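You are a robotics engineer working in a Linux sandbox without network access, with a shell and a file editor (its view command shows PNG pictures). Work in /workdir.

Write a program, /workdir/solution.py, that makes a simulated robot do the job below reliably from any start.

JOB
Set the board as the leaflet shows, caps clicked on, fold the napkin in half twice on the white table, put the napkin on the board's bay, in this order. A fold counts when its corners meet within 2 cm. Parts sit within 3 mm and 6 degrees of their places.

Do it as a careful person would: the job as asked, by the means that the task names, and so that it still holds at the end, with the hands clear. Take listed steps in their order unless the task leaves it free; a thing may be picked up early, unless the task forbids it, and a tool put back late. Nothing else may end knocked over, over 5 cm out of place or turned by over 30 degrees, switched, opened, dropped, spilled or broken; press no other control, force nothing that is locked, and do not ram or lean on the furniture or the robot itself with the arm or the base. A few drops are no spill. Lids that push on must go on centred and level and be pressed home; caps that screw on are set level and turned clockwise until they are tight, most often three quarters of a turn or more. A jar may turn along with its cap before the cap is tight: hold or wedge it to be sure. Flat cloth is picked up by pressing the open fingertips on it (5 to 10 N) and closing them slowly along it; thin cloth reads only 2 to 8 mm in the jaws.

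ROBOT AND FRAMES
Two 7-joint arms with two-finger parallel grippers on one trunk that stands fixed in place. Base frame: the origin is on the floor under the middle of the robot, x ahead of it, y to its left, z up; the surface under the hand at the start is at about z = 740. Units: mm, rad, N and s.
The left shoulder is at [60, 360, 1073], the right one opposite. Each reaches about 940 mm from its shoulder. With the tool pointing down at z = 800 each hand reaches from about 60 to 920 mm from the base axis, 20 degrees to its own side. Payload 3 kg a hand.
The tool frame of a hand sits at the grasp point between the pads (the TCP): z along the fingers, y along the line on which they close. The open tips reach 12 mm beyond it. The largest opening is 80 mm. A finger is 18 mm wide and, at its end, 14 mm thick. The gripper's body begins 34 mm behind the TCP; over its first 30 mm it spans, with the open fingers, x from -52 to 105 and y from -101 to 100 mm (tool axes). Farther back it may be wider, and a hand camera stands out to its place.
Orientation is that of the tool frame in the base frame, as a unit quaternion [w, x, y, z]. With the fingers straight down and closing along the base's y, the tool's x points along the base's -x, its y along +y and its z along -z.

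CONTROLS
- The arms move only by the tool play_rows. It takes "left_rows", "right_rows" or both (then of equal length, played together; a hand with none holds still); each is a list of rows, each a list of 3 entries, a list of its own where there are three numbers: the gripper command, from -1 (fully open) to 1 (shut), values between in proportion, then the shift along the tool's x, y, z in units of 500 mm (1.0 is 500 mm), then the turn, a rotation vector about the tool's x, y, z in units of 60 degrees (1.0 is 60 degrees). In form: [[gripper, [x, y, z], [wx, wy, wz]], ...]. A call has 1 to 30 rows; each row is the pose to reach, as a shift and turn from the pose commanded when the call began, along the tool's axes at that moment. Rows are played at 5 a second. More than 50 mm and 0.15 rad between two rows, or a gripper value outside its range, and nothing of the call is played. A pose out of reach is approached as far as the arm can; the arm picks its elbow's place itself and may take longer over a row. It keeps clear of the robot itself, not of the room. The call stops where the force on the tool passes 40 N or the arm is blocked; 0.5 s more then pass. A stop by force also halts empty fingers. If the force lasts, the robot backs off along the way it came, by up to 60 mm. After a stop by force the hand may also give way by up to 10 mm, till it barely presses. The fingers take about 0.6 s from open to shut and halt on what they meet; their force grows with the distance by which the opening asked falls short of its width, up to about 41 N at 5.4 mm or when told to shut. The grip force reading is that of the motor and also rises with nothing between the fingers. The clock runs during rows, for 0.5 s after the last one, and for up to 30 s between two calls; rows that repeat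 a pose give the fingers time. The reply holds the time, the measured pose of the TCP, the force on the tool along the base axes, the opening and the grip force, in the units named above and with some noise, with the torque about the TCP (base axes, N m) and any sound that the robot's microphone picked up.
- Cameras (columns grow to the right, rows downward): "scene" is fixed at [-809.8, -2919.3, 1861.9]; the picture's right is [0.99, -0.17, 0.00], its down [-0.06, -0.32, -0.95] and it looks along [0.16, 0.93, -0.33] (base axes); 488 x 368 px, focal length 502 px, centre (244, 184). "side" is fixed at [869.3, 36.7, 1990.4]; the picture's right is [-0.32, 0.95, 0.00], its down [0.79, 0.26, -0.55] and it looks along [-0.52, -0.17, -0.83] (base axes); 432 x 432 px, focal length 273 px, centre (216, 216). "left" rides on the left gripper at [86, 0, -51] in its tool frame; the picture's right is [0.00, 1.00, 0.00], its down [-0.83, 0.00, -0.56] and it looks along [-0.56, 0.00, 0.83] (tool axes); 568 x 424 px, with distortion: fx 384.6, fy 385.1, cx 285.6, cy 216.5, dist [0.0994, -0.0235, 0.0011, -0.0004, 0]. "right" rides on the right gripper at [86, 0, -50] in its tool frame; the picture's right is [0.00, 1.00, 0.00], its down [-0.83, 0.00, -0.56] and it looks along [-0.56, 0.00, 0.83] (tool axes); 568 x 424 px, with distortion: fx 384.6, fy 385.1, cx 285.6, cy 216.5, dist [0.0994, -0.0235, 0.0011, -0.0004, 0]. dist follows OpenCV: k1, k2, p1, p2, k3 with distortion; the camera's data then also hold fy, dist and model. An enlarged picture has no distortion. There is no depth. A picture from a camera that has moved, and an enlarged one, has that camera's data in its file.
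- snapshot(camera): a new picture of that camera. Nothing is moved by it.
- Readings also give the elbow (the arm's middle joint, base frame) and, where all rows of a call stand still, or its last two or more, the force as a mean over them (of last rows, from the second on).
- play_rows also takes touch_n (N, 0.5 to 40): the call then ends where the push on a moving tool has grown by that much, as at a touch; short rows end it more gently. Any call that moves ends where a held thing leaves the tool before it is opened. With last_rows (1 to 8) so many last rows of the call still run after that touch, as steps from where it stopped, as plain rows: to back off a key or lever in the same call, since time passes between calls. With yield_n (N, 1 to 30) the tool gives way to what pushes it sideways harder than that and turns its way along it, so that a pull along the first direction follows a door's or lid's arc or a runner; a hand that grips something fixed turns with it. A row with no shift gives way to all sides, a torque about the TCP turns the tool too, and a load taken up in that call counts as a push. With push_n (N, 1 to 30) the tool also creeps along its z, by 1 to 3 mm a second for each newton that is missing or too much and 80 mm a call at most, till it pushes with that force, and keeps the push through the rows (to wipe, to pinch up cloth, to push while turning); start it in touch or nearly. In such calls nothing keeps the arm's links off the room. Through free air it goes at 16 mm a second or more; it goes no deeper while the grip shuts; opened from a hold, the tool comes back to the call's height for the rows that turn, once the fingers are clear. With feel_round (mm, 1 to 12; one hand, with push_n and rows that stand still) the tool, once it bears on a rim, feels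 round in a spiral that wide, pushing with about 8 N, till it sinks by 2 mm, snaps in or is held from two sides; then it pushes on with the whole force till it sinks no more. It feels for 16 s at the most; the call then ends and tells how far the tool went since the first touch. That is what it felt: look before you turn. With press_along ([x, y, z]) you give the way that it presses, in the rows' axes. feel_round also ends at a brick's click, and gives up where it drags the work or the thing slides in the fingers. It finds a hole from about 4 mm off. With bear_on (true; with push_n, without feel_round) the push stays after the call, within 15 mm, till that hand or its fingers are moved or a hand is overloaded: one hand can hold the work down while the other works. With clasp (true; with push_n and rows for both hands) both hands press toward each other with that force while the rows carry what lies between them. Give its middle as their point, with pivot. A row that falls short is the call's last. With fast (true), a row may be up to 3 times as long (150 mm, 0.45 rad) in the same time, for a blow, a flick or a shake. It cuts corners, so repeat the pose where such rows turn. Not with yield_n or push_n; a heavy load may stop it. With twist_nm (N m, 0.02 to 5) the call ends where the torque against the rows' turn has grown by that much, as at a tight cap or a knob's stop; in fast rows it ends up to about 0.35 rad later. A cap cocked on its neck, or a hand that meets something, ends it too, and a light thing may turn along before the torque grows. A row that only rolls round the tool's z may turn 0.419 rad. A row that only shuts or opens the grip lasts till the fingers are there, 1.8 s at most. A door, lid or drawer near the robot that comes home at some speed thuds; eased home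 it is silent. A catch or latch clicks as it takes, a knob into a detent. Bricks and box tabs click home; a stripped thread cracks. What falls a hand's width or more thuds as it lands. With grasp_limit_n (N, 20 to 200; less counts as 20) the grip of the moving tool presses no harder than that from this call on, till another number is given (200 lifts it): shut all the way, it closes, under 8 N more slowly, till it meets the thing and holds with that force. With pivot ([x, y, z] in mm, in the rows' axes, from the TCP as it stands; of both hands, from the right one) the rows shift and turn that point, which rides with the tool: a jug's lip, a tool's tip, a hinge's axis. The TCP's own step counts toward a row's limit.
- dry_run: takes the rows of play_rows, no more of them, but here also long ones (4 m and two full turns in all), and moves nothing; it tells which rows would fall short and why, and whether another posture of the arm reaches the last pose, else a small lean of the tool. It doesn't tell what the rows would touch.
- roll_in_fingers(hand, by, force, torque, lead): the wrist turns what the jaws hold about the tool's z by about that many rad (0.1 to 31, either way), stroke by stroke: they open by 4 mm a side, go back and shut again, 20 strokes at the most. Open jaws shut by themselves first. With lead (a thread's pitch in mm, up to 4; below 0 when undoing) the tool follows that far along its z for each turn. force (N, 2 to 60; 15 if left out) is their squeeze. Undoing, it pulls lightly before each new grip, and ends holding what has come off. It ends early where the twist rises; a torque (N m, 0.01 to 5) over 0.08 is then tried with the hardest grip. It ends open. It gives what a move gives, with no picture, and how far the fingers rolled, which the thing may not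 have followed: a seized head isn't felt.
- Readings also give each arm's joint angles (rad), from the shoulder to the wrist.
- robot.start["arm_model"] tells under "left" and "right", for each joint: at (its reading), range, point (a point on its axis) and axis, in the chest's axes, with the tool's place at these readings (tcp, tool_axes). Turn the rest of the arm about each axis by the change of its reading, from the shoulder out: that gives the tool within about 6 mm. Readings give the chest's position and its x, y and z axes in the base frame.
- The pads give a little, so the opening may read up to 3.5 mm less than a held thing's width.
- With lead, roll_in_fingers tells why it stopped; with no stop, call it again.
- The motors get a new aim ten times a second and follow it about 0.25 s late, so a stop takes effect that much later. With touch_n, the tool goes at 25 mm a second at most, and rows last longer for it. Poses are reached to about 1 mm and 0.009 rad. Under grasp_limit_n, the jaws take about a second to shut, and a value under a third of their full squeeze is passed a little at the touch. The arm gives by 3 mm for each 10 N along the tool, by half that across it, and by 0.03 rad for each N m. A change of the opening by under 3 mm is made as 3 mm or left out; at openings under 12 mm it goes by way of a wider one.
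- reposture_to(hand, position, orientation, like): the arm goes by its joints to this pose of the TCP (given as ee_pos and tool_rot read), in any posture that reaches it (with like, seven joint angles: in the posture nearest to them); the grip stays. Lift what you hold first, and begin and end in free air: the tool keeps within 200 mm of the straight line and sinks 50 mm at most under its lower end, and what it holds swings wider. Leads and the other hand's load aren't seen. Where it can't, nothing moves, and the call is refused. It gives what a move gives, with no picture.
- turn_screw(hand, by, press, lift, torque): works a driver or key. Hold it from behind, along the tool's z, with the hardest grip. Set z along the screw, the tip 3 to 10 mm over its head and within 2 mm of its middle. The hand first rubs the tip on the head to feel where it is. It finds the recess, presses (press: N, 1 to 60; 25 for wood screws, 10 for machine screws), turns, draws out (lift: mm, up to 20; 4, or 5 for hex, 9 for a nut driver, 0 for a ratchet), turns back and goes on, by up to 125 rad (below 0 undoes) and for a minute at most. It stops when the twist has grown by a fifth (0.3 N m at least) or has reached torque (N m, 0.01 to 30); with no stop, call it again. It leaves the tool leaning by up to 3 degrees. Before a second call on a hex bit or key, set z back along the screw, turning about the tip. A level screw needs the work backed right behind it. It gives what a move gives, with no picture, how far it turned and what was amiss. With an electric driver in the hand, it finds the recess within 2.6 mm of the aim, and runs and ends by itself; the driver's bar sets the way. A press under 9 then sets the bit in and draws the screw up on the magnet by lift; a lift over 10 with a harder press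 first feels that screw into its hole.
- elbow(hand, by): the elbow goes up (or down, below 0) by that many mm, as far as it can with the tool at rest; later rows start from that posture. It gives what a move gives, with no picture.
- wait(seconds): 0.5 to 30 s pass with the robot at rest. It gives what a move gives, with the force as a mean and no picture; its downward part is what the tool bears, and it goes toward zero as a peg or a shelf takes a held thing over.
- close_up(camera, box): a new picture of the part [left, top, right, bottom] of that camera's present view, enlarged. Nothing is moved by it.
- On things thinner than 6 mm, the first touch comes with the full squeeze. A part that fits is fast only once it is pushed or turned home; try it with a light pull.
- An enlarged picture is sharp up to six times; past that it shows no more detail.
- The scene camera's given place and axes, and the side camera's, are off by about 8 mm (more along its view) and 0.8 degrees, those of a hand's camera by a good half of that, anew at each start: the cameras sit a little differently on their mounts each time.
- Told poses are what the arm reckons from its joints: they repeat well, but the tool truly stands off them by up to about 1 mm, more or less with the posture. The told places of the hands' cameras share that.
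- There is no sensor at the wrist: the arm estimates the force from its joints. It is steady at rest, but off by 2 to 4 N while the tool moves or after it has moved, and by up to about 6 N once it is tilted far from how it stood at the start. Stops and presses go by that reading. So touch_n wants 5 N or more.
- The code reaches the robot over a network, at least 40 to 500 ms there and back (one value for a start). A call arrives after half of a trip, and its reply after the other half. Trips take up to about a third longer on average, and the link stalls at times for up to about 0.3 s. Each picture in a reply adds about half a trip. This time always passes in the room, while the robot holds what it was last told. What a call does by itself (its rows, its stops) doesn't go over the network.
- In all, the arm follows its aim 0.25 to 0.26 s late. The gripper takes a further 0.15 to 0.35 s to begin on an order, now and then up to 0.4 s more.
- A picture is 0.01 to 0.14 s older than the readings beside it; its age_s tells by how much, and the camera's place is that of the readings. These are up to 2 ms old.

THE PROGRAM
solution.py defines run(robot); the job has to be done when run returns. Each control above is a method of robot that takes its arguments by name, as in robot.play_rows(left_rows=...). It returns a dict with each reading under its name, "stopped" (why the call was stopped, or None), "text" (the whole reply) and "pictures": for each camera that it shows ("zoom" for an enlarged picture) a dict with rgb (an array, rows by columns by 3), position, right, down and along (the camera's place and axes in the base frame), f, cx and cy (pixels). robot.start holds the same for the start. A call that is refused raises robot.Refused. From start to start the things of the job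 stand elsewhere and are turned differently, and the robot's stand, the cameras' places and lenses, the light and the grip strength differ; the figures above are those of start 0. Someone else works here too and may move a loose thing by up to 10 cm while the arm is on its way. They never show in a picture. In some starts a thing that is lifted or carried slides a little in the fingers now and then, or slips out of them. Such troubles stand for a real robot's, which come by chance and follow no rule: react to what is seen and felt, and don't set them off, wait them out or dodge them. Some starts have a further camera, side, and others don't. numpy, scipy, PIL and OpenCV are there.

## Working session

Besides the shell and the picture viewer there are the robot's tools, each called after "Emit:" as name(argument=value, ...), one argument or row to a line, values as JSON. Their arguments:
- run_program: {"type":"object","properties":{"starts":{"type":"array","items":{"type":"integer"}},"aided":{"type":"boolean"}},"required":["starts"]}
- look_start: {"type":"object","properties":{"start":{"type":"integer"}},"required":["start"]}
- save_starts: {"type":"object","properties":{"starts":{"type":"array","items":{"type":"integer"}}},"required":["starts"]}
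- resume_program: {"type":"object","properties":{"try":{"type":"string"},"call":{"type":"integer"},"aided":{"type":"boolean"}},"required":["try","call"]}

Start 0 reads:
time: 0.0
left_ee_pos: [656.0, 165.9, 1018.6]
left_tool_rot: [0.001, -0.001, 1.0, 0.0]
left_contact_force: [0.0, 0.0, 0.0]
left_torque: [0.0, 0.0, 0.0]
left_grip_width: 80.0
left_gripper_force: 0.1
left_joint angles: [0.218, 0.284, 0.106, 1.831, -0.037, 1.028, 0.34]
left_elbow: [221.2, 315.0, 1353.1]
right_ee_pos: [592.2, -335.5, 996.5]
right_tool_rot: [0.0, 0.001, 1.0, 0.0]
right_contact_force: [0.0, 0.0, 0.0]
right_torque: [0.0, 0.0, 0.0]
right_grip_width: 80.0
right_gripper_force: 0.0
right_joint angles: [0.047, 0.045, -0.002, 2.218, 0.0, 0.88, 0.047]
right_elbow: [157.0, -356.0, 1385.0]
chest position: [-0.1, 0.1, 1072.7]
chest axes: [[1.0, 0.0004, 0.0], [-0.0004, 1.0, 0.0], [0.0, 0.0, 1.0]]
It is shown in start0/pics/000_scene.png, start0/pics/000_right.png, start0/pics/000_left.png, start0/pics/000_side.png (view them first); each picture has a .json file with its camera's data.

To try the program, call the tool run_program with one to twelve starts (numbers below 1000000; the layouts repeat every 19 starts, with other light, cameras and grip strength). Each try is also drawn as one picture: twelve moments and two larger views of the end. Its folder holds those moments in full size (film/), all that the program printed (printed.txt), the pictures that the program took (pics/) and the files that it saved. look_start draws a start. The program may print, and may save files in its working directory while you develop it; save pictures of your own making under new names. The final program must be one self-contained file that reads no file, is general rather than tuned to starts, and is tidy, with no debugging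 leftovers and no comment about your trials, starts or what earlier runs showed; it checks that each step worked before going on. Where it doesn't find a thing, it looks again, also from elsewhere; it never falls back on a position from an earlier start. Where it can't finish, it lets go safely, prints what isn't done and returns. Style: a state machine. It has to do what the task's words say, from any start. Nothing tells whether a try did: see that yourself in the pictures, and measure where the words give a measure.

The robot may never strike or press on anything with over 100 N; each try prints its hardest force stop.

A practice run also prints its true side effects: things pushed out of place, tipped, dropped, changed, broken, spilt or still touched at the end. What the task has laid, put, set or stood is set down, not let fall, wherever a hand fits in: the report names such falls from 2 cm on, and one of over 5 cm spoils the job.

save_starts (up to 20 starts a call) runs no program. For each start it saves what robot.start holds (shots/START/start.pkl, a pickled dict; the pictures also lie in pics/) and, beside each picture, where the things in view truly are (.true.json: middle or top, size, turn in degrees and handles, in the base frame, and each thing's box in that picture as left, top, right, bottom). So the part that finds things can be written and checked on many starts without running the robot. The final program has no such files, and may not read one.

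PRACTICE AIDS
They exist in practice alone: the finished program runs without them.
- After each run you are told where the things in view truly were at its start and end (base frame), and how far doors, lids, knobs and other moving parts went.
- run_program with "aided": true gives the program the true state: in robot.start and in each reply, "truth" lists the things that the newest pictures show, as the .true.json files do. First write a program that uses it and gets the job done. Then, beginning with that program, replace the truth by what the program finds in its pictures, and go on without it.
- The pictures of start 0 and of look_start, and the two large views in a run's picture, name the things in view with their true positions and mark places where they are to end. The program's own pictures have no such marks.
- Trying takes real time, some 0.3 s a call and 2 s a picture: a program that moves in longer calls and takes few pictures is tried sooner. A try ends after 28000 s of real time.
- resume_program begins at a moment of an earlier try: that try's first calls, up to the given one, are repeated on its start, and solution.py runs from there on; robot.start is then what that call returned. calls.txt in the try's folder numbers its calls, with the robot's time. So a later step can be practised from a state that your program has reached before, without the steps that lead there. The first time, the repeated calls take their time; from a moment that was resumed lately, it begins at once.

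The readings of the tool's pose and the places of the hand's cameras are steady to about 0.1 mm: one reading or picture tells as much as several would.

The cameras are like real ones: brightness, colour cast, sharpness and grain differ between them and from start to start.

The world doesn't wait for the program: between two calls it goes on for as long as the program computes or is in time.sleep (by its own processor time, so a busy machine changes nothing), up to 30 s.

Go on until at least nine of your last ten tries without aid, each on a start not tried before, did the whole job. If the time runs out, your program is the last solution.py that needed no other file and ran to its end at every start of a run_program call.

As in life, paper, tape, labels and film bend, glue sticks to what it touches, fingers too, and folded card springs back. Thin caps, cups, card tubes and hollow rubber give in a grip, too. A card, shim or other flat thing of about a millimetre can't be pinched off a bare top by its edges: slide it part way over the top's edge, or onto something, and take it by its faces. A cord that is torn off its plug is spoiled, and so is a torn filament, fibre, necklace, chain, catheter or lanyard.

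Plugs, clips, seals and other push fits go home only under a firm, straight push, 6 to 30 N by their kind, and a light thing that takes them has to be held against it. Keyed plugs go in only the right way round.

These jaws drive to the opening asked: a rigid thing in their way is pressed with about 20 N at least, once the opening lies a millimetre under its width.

```bash
cd /workdir; ls -laR . | head -60; nproc; free -g; python3 -c "import cv2, numpy, scipy; print(cv2.__version__, numpy.__version__, scipy.__version__)"; python3 --version; pip list 2>/dev/null
```

```text
.:
total 16
drwxr-xr-x  4 agent agent 4096 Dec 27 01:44 .
drwxr-xr-x 22 root  root  4096 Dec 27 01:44 ..
drwxr-xr-x  2 agent agent 4096 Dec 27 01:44 pics
drwxr-xr-x  3 agent agent 4096 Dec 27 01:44 start0

./pics:
total 8
drwxr-xr-x 2 agent agent 4096 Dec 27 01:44 .
drwxr-xr-x 4 agent agent 4096 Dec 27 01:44 ..

./start0:
total 12
drwxr-xr-x 3 agent agent 4096 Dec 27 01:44 .
drwxr-xr-x 4 agent agent 4096 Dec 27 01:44 ..
drwxr-xr-x 2 agent agent 4096 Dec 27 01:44 pics

./start0/pics:
total 1208
drwxr-xr-x 2 agent agent   4096 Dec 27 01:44 .
drwxr-xr-x 3 agent agent   4096 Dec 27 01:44 ..
-rw-r--r-- 1 agent agent    273 Jan  1  1970 000_left.json
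-rw-r--r-- 1 agent agent 282053 Jan  1  1970 000_left.png
-rw-r--r-- 1 agent agent    274 Jan  1  1970 000_right.json
-rw-r--r-- 1 agent agent 289295 Jan  1  1970 000_right.png
-rw-r--r-- 1 agent agent    198 Jan  1  1970 000_scene.json
-rw-r--r-- 1 agent agent 300405 Jan  1  1970 000_scene.png
-rw-r--r-- 1 agent agent    195 Jan  1  1970 000_side.json
-rw-r--r-- 1 agent agent 332782 Jan  1  1970 000_side.png
2
               total        used        free      shared  buff/cache   available
Mem:               3           0           3           0           0           3
Swap:              0           0           0
4.12.0 2.3.5 1.16.1
Python 3.13.15
```

View /workdir/start0/pics/000_scene.png

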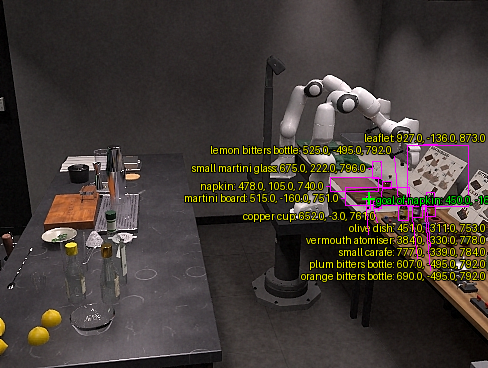

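View /workdir/start0/pics/000_right.png

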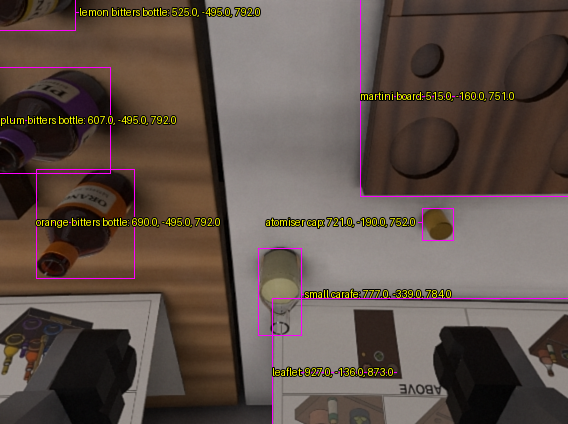

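View /workdir/start0/pics/000_left.png

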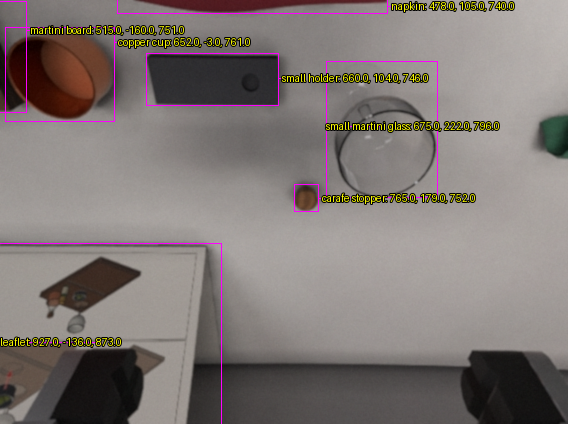

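View /workdir/start0/pics/000_side.png

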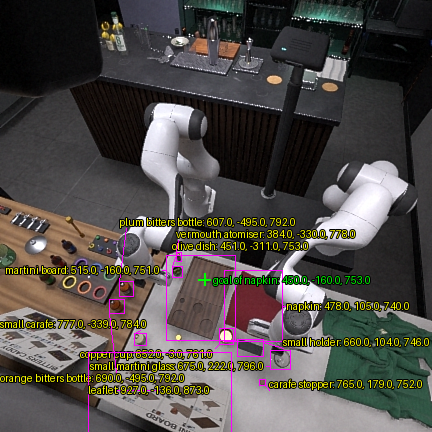

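Emit:
save_starts(
  starts=[0,1,2,3,4,5,6,7,8,9,10,11,12,13,14,15,16,17,18],
)

```text
shots/0: start.pkl, pics/000_scene.true.json, pics/000_right.true.json, pics/000_left.true.json, pics/000_side.true.json
shots/1: start.pkl, pics/000_scene.true.json, pics/000_right.true.json, pics/000_left.true.json, pics/000_side.true.json
shots/2: start.pkl, pics/000_scene.true.json, pics/000_right.true.json, pics/000_left.true.json, pics/000_side.true.json
shots/3: start.pkl, pics/000_scene.true.json, pics/000_right.true.json, pics/000_left.true.json, pics/000_side.true.json
shots/4: start.pkl, pics/000_scene.true.json, pics/000_right.true.json, pics/000_left.true.json, pics/000_side.true.json
shots/5: start.pkl, pics/000_scene.true.json, pics/000_right.true.json, pics/000_left.true.json, pics/000_side.true.json
shots/6: start.pkl, pics/000_scene.true.json, pics/000_right.true.json, pics/000_left.true.json, pics/000_side.true.json
shots/7: start.pkl, pics/000_scene.true.json, pics/000_right.true.json, pics/000_left.true.json, pics/000_side.true.json
shots/8: start.pkl, pics/000_scene.true.json, pics/000_right.true.json, pics/000_left.true.json, pics/000_side.true.json
shots/9: start.pkl, pics/000_scene.true.json, pics/000_right.true.json, pics/000_left.true.json, pics/000_side.true.json
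shots/10: start.pkl, pics/000_scene.true.json, pics/000_right.true.json, pics/000_left.true.json, pics/000_side.true.json
shots/11: start.pkl, pics/000_scene.true.json, pics/000_right.true.json, pics/000_left.true.json, pics/000_side.true.json
shots/12: start.pkl, pics/000_scene.true.json, pics/000_right.true.json, pics/000_left.true.json, pics/000_side.true.json
shots/13: start.pkl, pics/000_scene.true.json, pics/000_right.true.json, pics/000_left.true.json, pics/000_side.true.json
shots/14: start.pkl, pics/000_scene.true.json, pics/000_right.true.json, pics/000_left.true.json, pics/000_side.true.json
shots/15: start.pkl, pics/000_scene.true.json, pics/000_right.true.json, pics/000_left.true.json, pics/000_side.true.json
shots/16: start.pkl, pics/000_scene.true.json, pics/000_right.true.json, pics/000_left.true.json, pics/000_side.true.json
shots/17: start.pkl, pics/000_scene.true.json, pics/000_right.true.json, pics/000_left.true.json, pics/000_side.true.json
shots/18: start.pkl, pics/000_scene.true.json, pics/000_right.true.json, pics/000_left.true.json, pics/000_side.true.json
```

```bash
cd /workdir; cat start0/pics/*.json; ls -R shots | head -40
```

```text
{"position": [570.1, 166.4, 1068.0], "right": [-0.0005, 1.0, 0.0012], "down": [0.8263, -0.0003, 0.5632], "along": [0.5632, 0.0013, -0.8263], "f": 384.6, "cx": 285.6, "cy": 216.5, "fy": 385.1, "dist": [0.0994, -0.0235, 0.0011, -0.0004, 0], "model": "radial", "age_s": 0.064}{"position": [505.5, -334.3, 1047.9], "right": [0.0033, 1.0, 0.0017], "down": [0.8271, -0.0037, 0.5621], "along": [0.5621, -0.0004, -0.8271], "f": 384.6, "cx": 285.6, "cy": 216.5, "fy": 385.1, "dist": [0.0994, -0.0235, 0.0011, -0.0004, 0], "model": "radial", "age_s": 0.063}{"position": [-809.8, -2919.3, 1861.9], "right": [0.9856, -0.169, 0.0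], "down": [-0.0552, -0.3218, -0.9452], "along": [0.1597, 0.9316, -0.3265], "f": 501.8, "cx": 244.0, "cy": 184.0, "age_s": 0.089}{"position": [869.3, 36.7, 1990.4], "right": [-0.3172, 0.9484, 0.0], "down": [0.7917, 0.2648, -0.5506], "along": [-0.5222, -0.1746, -0.8348], "f": 272.9, "cx": 216.0, "cy": 216.0, "age_s": 0.083}shots:
0
1
10
11
12
13
14
15
16
17
18
2
3
4
5
6
7
8
9

shots/0:
pics
start.pkl

shots/0/pics:
000_left.json
000_left.png
000_left.true.json
000_right.json
000_right.png
000_right.true.json
000_scene.json
000_scene.png
000_scene.true.json
000_side.json
000_side.png
000_side.true.json

shots/1:
```

```bash
cd /workdir; for f in shots/0/pics/*.true.json; do echo $f; cat $f; echo; done; python3 -c "
import pickle
d=pickle.load(open('shots/0/start.pkl','rb'))
for k,v in d.items():
    if k=='pictures':
        for c,p in v.items(): print(c,{a:(b if a!='rgb' else b.shape) for a,b in p.items()})
    else: print(k,':',v)
"
```

```text
shots/0/pics/000_left.true.json
{"time_s": 0.0, "things": [{"name": "small martini glass", "centre": [675.0, 222.0, 796.0], "size": [58.0, 55.0, 112.0], "yaw": 63.0, "tilt": 0, "foot_top_z": [740.0, 852.0], "box": [326, 61, 437, 197]}, {"name": "copper cup", "centre": [652.0, -3.0, 761.0], "size": [56.0, 56.0, 42.0], "yaw": 176.0, "tilt": 0, "foot_top_z": [740.0, 782.0], "box": [5, 27, 114, 121]}, {"name": "olive dish", "centre": [451.0, -311.0, 753.0], "size": [48.0, 48.0, 27.0], "yaw": 174.0, "tilt": 0, "foot_top_z": [740.0, 767.0]}, {"name": "vermouth atomiser", "centre": [384.0, -330.0, 778.0], "size": [21.0, 21.0, 77.0], "yaw": -99.0, "tilt": 0, "foot_top_z": [740.0, 817.0]}, {"name": "small carafe", "centre": [777.0, -339.0, 784.0], "size": [41.0, 41.0, 88.0], "yaw": -33.0, "tilt": 0, "foot_top_z": [740.0, 828.0]}, {"name":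 "carafe stopper", "centre": [765.0, 179.0, 752.0], "size": [22.0, 22.0, 24.0], "yaw": 30.0, "tilt": 0, "foot_top_z": [740.0, 764.0], "box": [294, 184, 318, 211]}, {"name": "atomiser cap", "centre": [721.0, -190.0, 752.0], "size": [21.0, 21.0, 24.0], "yaw": -12.0, "tilt": 0, "foot_top_z": [740.0, 764.0]}, {"name": "napkin", "centre": [478.0, 105.0, 740.0], "corners": [[345.0, 241.0, 741.0], [341.0, -19.0, 742.0], [604.0, -26.0, 741.0], [608.0, 234.0, 741.0]], "top_z": 742.0, "own_corners": [[345.0, 241.0, 741.0], [341.0, -19.0, 742.0], [604.0, -26.0, 741.0], [608.0, 234.0, 741.0]], "lies_open": 1.0, "box": [117, -3, 387, 13]}, {"name": "white table", "top": [675.0, 410.0, 740.0], "size": [1590.0, 730.0], "yaw": 90.0}, {"name": "board's bay", "top": [450.0, -160.0, 753.0], "size": [192.0, 188.0], "yaw": -90.0}, {"name": "plum bitters bottle", "centre": [607.0, -495.0, 792.0], "size": [45.0, 45.0, 104.0], "yaw": 12.0, "tilt": 0, "foot_top_z": [740.0, 844.0]}, {"name": "lemon bitters bottle", "centre": [525.0, -495.0, 792.0], "size": [45.0, 45.0, 104.0], "yaw": 12.0, "tilt": 0, "foot_top_z": [740.0, 844.0]}, {"name": "small holder", "centre": [660.0, 104.0, 746.0], "size": [100.0, 36.0, 12.0], "yaw": -90.0, "tilt": 0, "foot_top_z": [740.0, 752.0], "box": [146, 53, 278, 105]}, {"name": "orange bitters bottle", "centre": [690.0, -495.0, 792.0], "size": [45.0, 45.0, 104.0], "yaw": 0.0, "tilt": 0, "foot_top_z": [740.0, 844.0]}, {"name": "martini board", "centre": [515.0, -160.0, 751.0], "size": [210.0, 335.0, 22.0], "yaw": -90.0, "tilt": 0, "foot_top_z": [740.0, 762.0], "box": [-18, 1, 26, 112]}, {"name": "leaflet", "centre": [927.0, -136.0, 873.0], "size": [420.0, 193.0, 265.0], "yaw": -91.0, "tilt": 0, "foot_top_z": [740.0, 1005.0], "box": [-19, 243, 221, 443]}]}
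shots/0/pics/000_right.true.json
{"time_s": 0.0, "things": [{"name": "small martini glass", "centre": [675.0, 222.0, 796.0], "size": [58.0, 55.0, 112.0], "yaw": 63.0, "tilt": 0, "foot_top_z": [740.0, 852.0]}, {"name": "copper cup", "centre": [652.0, -3.0, 761.0], "size": [56.0, 56.0, 42.0], "yaw": 176.0, "tilt": 0, "foot_top_z": [740.0, 782.0]}, {"name": "olive dish", "centre": [451.0, -311.0, 753.0], "size": [48.0, 48.0, 27.0], "yaw": 174.0, "tilt": 0, "foot_top_z": [740.0, 767.0]}, {"name": "vermouth atomiser", "centre": [384.0, -330.0, 778.0], "size": [21.0, 21.0, 77.0], "yaw": -99.0, "tilt": 0, "foot_top_z": [740.0, 817.0]}, {"name": "small carafe", "centre": [777.0, -339.0, 784.0], "size": [41.0, 41.0, 88.0], "yaw": -33.0, "tilt": 0, "foot_top_z": [740.0, 828.0], "box": [258, 248, 301, 335]}, {"name": "carafe stopper", "centre": [765.0, 179.0, 752.0], "size": [22.0, 22.0, 24.0], "yaw": 30.0, "tilt": 0, "foot_top_z": [740.0, 764.0]}, {"name": "atomiser cap", "centre": [721.0, -190.0, 752.0], "size": [21.0, 21.0, 24.0], "yaw": -12.0, "tilt": 0, "foot_top_z": [740.0, 764.0], "box": [422, 208, 453, 240]}, {"name": "napkin", "centre": [478.0, 105.0, 740.0], "corners": [[345.0, 241.0, 741.0], [341.0, -19.0, 742.0], [604.0, -26.0, 741.0], [608.0, 234.0, 741.0]], "top_z": 742.0, "own_corners": [[345.0, 241.0, 741.0], [341.0, -19.0, 742.0], [604.0, -26.0, 741.0], [608.0, 234.0, 741.0]], "lies_open": 1.0}, {"name": "white table", "top": [675.0, 410.0, 740.0], "size": [1590.0, 730.0], "yaw": 90.0}, {"name": "board's bay", "top": [450.0, -160.0, 753.0], "size": [192.0, 188.0], "yaw": -90.0}, {"name": "plum bitters bottle", "centre": [607.0, -495.0, 792.0], "size": [45.0, 45.0, 104.0], "yaw": 12.0, "tilt": 0, "foot_top_z": [740.0, 844.0], "box": [-15, 67, 110, 173]}, {"name": "lemon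 bitters bottle", "centre": [525.0, -495.0, 792.0], "size": [45.0, 45.0, 104.0], "yaw": 12.0, "tilt": 0, "foot_top_z": [740.0, 844.0], "box": [-18, -8, 75, 30]}, {"name": "small holder", "centre": [660.0, 104.0, 746.0], "size": [100.0, 36.0, 12.0], "yaw": -90.0, "tilt": 0, "foot_top_z": [740.0, 752.0]}, {"name": "orange bitters bottle", "centre": [690.0, -495.0, 792.0], "size": [45.0, 45.0, 104.0], "yaw": 0.0, "tilt": 0, "foot_top_z": [740.0, 844.0], "box": [36, 169, 134, 278]}, {"name": "martini board", "centre": [515.0, -160.0, 751.0], "size": [210.0, 335.0, 22.0], "yaw": -90.0, "tilt": 0, "foot_top_z": [740.0, 762.0], "box": [360, -8, 589, 196]}, {"name": "leaflet", "centre": [927.0, -136.0, 873.0], "size": [420.0, 193.0, 265.0], "yaw": -91.0, "tilt": 0, "foot_top_z": [740.0, 1005.0], "box": [272, 298, 589, 442]}]}
shots/0/pics/000_scene.true.json
{"time_s": 0.0, "things": [{"name": "small martini glass", "centre": [675.0, 222.0, 796.0], "size": [58.0, 55.0, 112.0], "yaw": 63.0, "tilt": 0, "foot_top_z": [740.0, 852.0], "box": [372, 161, 381, 178]}, {"name": "copper cup", "centre": [652.0, -3.0, 761.0], "size": [56.0, 56.0, 42.0], "yaw": 176.0, "tilt": 0, "foot_top_z": [740.0, 782.0], "box": [382, 181, 391, 188]}, {"name": "olive dish", "centre": [451.0, -311.0, 753.0], "size": [48.0, 48.0, 27.0], "yaw": 174.0, "tilt": 0, "foot_top_z": [740.0, 767.0], "box": [373, 201, 381, 208]}, {"name": "vermouth atomiser", "centre": [384.0, -330.0, 778.0], "size": [21.0, 21.0, 77.0], "yaw": -99.0, "tilt": 0, "foot_top_z": [740.0, 817.0], "box": [366, 196, 370, 209]}, {"name": "small carafe", "centre": [777.0, -339.0, 784.0], "size": [41.0, 41.0, 88.0], "yaw": -33.0, "tilt": 0, "foot_top_z": [740.0, 828.0], "box": [426, 192, 434, 206]}, {"name": "carafe stopper", "centre": [765.0, 179.0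, 752.0], "size": [22.0, 22.0, 24.0], "yaw": 30.0, "tilt": 0, "foot_top_z": [740.0, 764.0]}, {"name": "atomiser cap", "centre": [721.0, -190.0, 752.0], "size": [21.0, 21.0, 24.0], "yaw": -12.0, "tilt": 0, "foot_top_z": [740.0, 764.0]}, {"name": "napkin", "centre": [478.0, 105.0, 740.0], "corners": [[345.0, 241.0, 741.0], [341.0, -19.0, 742.0], [604.0, -26.0, 741.0], [608.0, 234.0, 741.0]], "top_z": 742.0, "own_corners": [[345.0, 241.0, 741.0], [341.0, -19.0, 742.0], [604.0, -26.0, 741.0], [608.0, 234.0, 741.0]], "lies_open": 1.0, "box": [330, 177, 378, 191]}, {"name": "white table", "top": [675.0, 410.0, 740.0], "size": [1590.0, 730.0], "yaw": 90.0}, {"name": "board's bay", "top": [450.0, -160.0, 753.0], "size": [192.0, 188.0], "yaw": -90.0}, {"name": "plum bitters bottle", "centre": [607.0, -495.0, 792.0], "size": [45.0, 45.0, 104.0], "yaw": 12.0, "tilt": 0, "foot_top_z": [740.0, 844.0], "box": [412, 200, 422, 217]}, {"name": "lemon bitters bottle", "centre": [525.0, -495.0, 792.0], "size": [45.0, 45.0, 104.0], "yaw": 12.0, "tilt": 0, "foot_top_z": [740.0, 844.0], "box": [398, 201, 408, 220]}, {"name": "small holder", "centre": [660.0, 104.0, 746.0], "size": [100.0, 36.0, 12.0], "yaw": -90.0, "tilt": 0, "foot_top_z": [740.0, 752.0]}, {"name": "orange bitters bottle", "centre": [690.0, -495.0, 792.0], "size": [45.0, 45.0, 104.0], "yaw": 0.0, "tilt": 0, "foot_top_z": [740.0, 844.0], "box": [425, 199, 435, 216]}, {"name": "martini board", "centre": [515.0, -160.0, 751.0], "size": [210.0, 335.0, 22.0], "yaw": -90.0, "tilt": 0, "foot_top_z": [740.0, 762.0], "box": [345, 187, 409, 205]}, {"name": "leaflet", "centre": [927.0, -136.0, 873.0], "size": [420.0, 193.0, 265.0], "yaw": -91.0, "tilt": 0, "foot_top_z": [740.0, 1005.0], "box": [407, 145, 468, 206]}]}
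shots/0/pics/000_side.true.json
{"time_s": 0.0, "things": [{"name": "small martini glass", "centre": [675.0, 222.0, 796.0], "size": [58.0, 55.0, 112.0], "yaw": 63.0, "tilt": 0, "foot_top_z": [740.0, 852.0], "box": [270, 350, 290, 369]}, {"name": "copper cup", "centre": [652.0, -3.0, 761.0], "size": [56.0, 56.0, 42.0], "yaw": 176.0, "tilt": 0, "foot_top_z": [740.0, 782.0], "box": [219, 328, 233, 344]}, {"name": "olive dish", "centre": [451.0, -311.0, 753.0], "size": [48.0, 48.0, 27.0], "yaw": 174.0, "tilt": 0, "foot_top_z": [740.0, 767.0], "box": [172, 266, 182, 277]}, {"name": "vermouth atomiser", "centre": [384.0, -330.0, 778.0], "size": [21.0, 21.0, 77.0], "yaw": -99.0, "tilt": 0, "foot_top_z": [740.0, 817.0], "box": [176, 252, 181, 261]}, {"name": "small carafe", "centre": [777.0, -339.0, 784.0], "size": [41.0, 41.0, 88.0], "yaw": -33.0, "tilt": 0, "foot_top_z": [740.0, 828.0], "box": [134, 333, 146, 345]}, {"name": "carafe stopper", "centre": [765.0, 179.0, 752.0], "size": [22.0, 22.0, 24.0], "yaw": 30.0, "tilt": 0, "foot_top_z": [740.0, 764.0], "box": [259, 379, 265, 385]}, {"name": "atomiser cap", "centre": [721.0, -190.0, 752.0], "size": [21.0, 21.0, 24.0], "yaw": -12.0, "tilt": 0, "foot_top_z": [740.0, 764.0]}, {"name": "napkin", "centre": [478.0, 105.0, 740.0], "corners": [[345.0, 241.0, 741.0], [341.0, -19.0, 742.0], [604.0, -26.0, 741.0], [608.0, 234.0, 741.0]], "top_z": 742.0, "own_corners": [[345.0, 241.0, 741.0], [341.0, -19.0, 742.0], [604.0, -26.0, 741.0], [608.0, 234.0, 741.0]], "lies_open": 1.0, "box": [224, 270, 282, 341]}, {"name": "white table", "top": [675.0, 410.0, 740.0], "size": [1590.0, 730.0], "yaw": 90.0}, {"name": "board's bay", "top": [450.0, -160.0, 753.0], "size": [192.0, 188.0], "yaw": -90.0}, {"name": "plum bitters bottle", "centre": [607.0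, -495.0, 792.0], "size": [45.0, 45.0, 104.0], "yaw": 12.0, "tilt": 0, "foot_top_z": [740.0, 844.0], "box": [119, 281, 133, 296]}, {"name": "lemon bitters bottle", "centre": [525.0, -495.0, 792.0], "size": [45.0, 45.0, 104.0], "yaw": 12.0, "tilt": 0, "foot_top_z": [740.0, 844.0]}, {"name": "small holder", "centre": [660.0, 104.0, 746.0], "size": [100.0, 36.0, 12.0], "yaw": -90.0, "tilt": 0, "foot_top_z": [740.0, 752.0], "box": [237, 339, 263, 356]}, {"name": "orange bitters bottle", "centre": [690.0, -495.0, 792.0], "size": [45.0, 45.0, 104.0], "yaw": 0.0, "tilt": 0, "foot_top_z": [740.0, 844.0], "box": [109, 299, 124, 313]}, {"name": "martini board", "centre": [515.0, -160.0, 751.0], "size": [210.0, 335.0, 22.0], "yaw": -90.0, "tilt": 0, "foot_top_z": [740.0, 762.0], "box": [166, 255, 235, 340]}, {"name": "leaflet", "centre": [927.0, -136.0, 873.0], "size": [420.0, 193.0, 265.0], "yaw": -91.0, "tilt": 0, "foot_top_z": [740.0, 1005.0], "box": [88, 352, 231, 432]}]}
stopped : None
text : time: 0.0
left_ee_pos: [656.0, 165.9, 1018.6]
left_tool_rot: [0.001, -0.001, 1.0, 0.0]
left_contact_force: [0.0, 0.0, 0.0]
left_torque: [0.0, 0.0, 0.0]
left_grip_width: 80.0
left_gripper_force: 0.1
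left_joint angles: [0.218, 0.284, 0.106, 1.831, -0.037, 1.028, 0.34]
left_elbow: [221.2, 315.0, 1353.1]
right_ee_pos: [592.2, -335.5, 996.5]
right_tool_rot: [0.0, 0.001, 1.0, 0.0]
right_contact_force: [0.0, 0.0, 0.0]
right_torque: [0.0, 0.0, 0.0]
right_grip_width: 80.0
right_gripper_force: 0.0
right_joint angles: [0.047, 0.045, -0.002, 2.218, 0.0, 0.88, 0.047]
right_elbow: [157.0, -356.0, 1385.0]
chest position: [-0.1, 0.1, 1072.7]
chest axes: [[1.0, 0.0004, 0.0], [-0.0004, 1.0, 0.0], [0.0, 0.0, 1.0]]
time : 0.0
left_ee_pos : [656.0, 165.9, 1018.6]
left_tool_rot : [0.001, -0.001, 1.0, 0.0]
left_contact_force : [0.0, 0.0, 0.0]
left_torque : [0.0, 0.0, 0.0]
left_grip_width : 80.0
left_gripper_force : 0.1
left_joint angles : [0.218, 0.284, 0.106, 1.831, -0.037, 1.028, 0.34]
left_elbow : [221.2, 315.0, 1353.1]
right_ee_pos : [592.2, -335.5, 996.5]
right_tool_rot : [0.0, 0.001, 1.0, 0.0]
right_contact_force : [0.0, 0.0, 0.0]
right_torque : [0.0, 0.0, 0.0]
right_grip_width : 80.0
right_gripper_force : 0.0
right_joint angles : [0.047, 0.045, -0.002, 2.218, 0.0, 0.88, 0.047]
right_elbow : [157.0, -356.0, 1385.0]
chest position : [-0.1, 0.1, 1072.7]
chest axes : [[1.0, 0.0004, 0.0], [-0.0004, 1.0, 0.0], [0.0, 0.0, 1.0]]
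scene {'position': array([ -809.8, -2919.3,  1861.9]), 'right': array([ 0.9856, -0.169 ,  0.    ]), 'down': array([-0.0552, -0.3218, -0.9452]), 'along': array([ 0.1597,  0.9316, -0.3265]), 'f': 501.8, 'cx': 244.0, 'cy': 184.0, 'age_s': 0.089, 'rgb': (368, 488, 3)}
right {'position': array([ 505.5, -334.3, 1047.9]), 'right': array([0.0033, 1.    , 0.0017]), 'down': array([ 0.8271, -0.0037,  0.5621]), 'along': array([ 5.621e-01, -4.000e-04, -8.271e-01]), 'f': 384.6, 'cx': 285.6, 'cy': 216.5, 'fy': 385.1, 'dist': array([ 0.0994, -0.0235,  0.0011, -0.0004,  0.    ]), 'model': 'radial', 'age_s': 0.063, 'rgb': (424, 568, 3)}
left {'position': array([ 570.1,  166.4, 1068. ]), 'right': array([-5.0e-04,  1.0e+00,  1.2e-03]), 'down': array([ 8.263e-01, -3.000e-04,  5.632e-01]), 'along': array([ 0.5632,  0.0013, -0.8263]), 'f': 384.6, 'cx': 285.6, 'cy': 216.5, 'fy': 385.1, 'dist': array([ 0.0994, -0.0235,  0.0011, -0.0004,  0.    ]), 'model': 'radial', 'age_s': 0.064, 'rgb': (424, 568, 3)}
side {'position': array([ 869.3,   36.7, 1990.4]), 'right': array([-0.3172,  0.9484,  0.    ]), 'down': array([ 0.7917,  0.2648, -0.5506]), 'along': array([-0.5222, -0.1746, -0.8348]), 'f': 272.9, 'cx': 216.0, 'cy': 216.0, 'age_s': 0.083, 'rgb': (432, 432, 3)}
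arm_model : {'left': {'at': [0.21747, 0.28449, 0.10681, 1.8305, -0.03578, 1.02748, 0.33999], 'range': [[-2.86234, 2.86234], [-1.72788, 1.72788], [-2.86234, 2.86234], [0.10472, 3.03687], [-2.86234, 2.86234], [-0.57596, 3.12414], [-3.64774, 2.07694]], 'point': [[60.0, 360.0, 0.0], [60.0, 360.0, 0.0], [146.6, 340.9, 303.3], [221.6, 315.3, 280.3], [572.9, 194.8, 152.7], [572.9, 194.8, 152.7], [656.1, 165.6, 45.7]], 'axis': [[0.0, 0.0, -1.0], [0.2158, 0.9764, 0.0], [-0.2741, 0.0606, -0.9598], [0.3145, 0.9488, -0.0299], [-0.808, 0.2841, 0.5162], [0.3322, 0.9432, 0.0008], [-0.0011, -0.0004, 1.0]], 'slides': [False, False, False, False, False, False, False], 'tcp': [656.2, 165.6, -54.3], 'tool_axes': [[-1.0, -0.0014, -0.0011], [-0.0014, 1.0, 0.0004], [0.0011, 0.0004, -1.0]]}, 'right': {'at': [0.04782, 0.04468, -0.00244, 2.21831, 0.00087, 0.87912, 0.04712], 'range': [[-2.86234, 2.86234], [-1.72788, 1.72788], [-2.86234, 2.86234], [0.10472, 3.03687], [-2.86234, 2.86234], [-0.57596, 3.12414], [-3.64774, 2.07694]], 'point': [[60.0, -360.0, 0.0], [60.0, -360.0, 0.0], [74.1, -359.3, 315.7], [156.4, -355.6, 312.0], [504.3, -339.8, 130.4], [504.3, -339.8, 130.4], [592.2, -335.8, 23.4]], 'axis': [[0.0, 0.0, 1.0], [-0.0478, 0.9989, 0.0], [0.0446, 0.0021, 0.999], [-0.0454, 0.999, -0.0001], [0.769, 0.0349, -0.6383], [-0.0449, 0.999, 0.0005], [-0.0006, 0.0005, -1.0]], 'slides': [False, False, False, False, False, False, False], 'tcp': [592.1, -335.7, -76.6], 'tool_axes': [[-1.0, 0.0023, 0.0006], [0.0023, 1.0, 0.0005], [-0.0006, 0.0005, -1.0]]}}
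```

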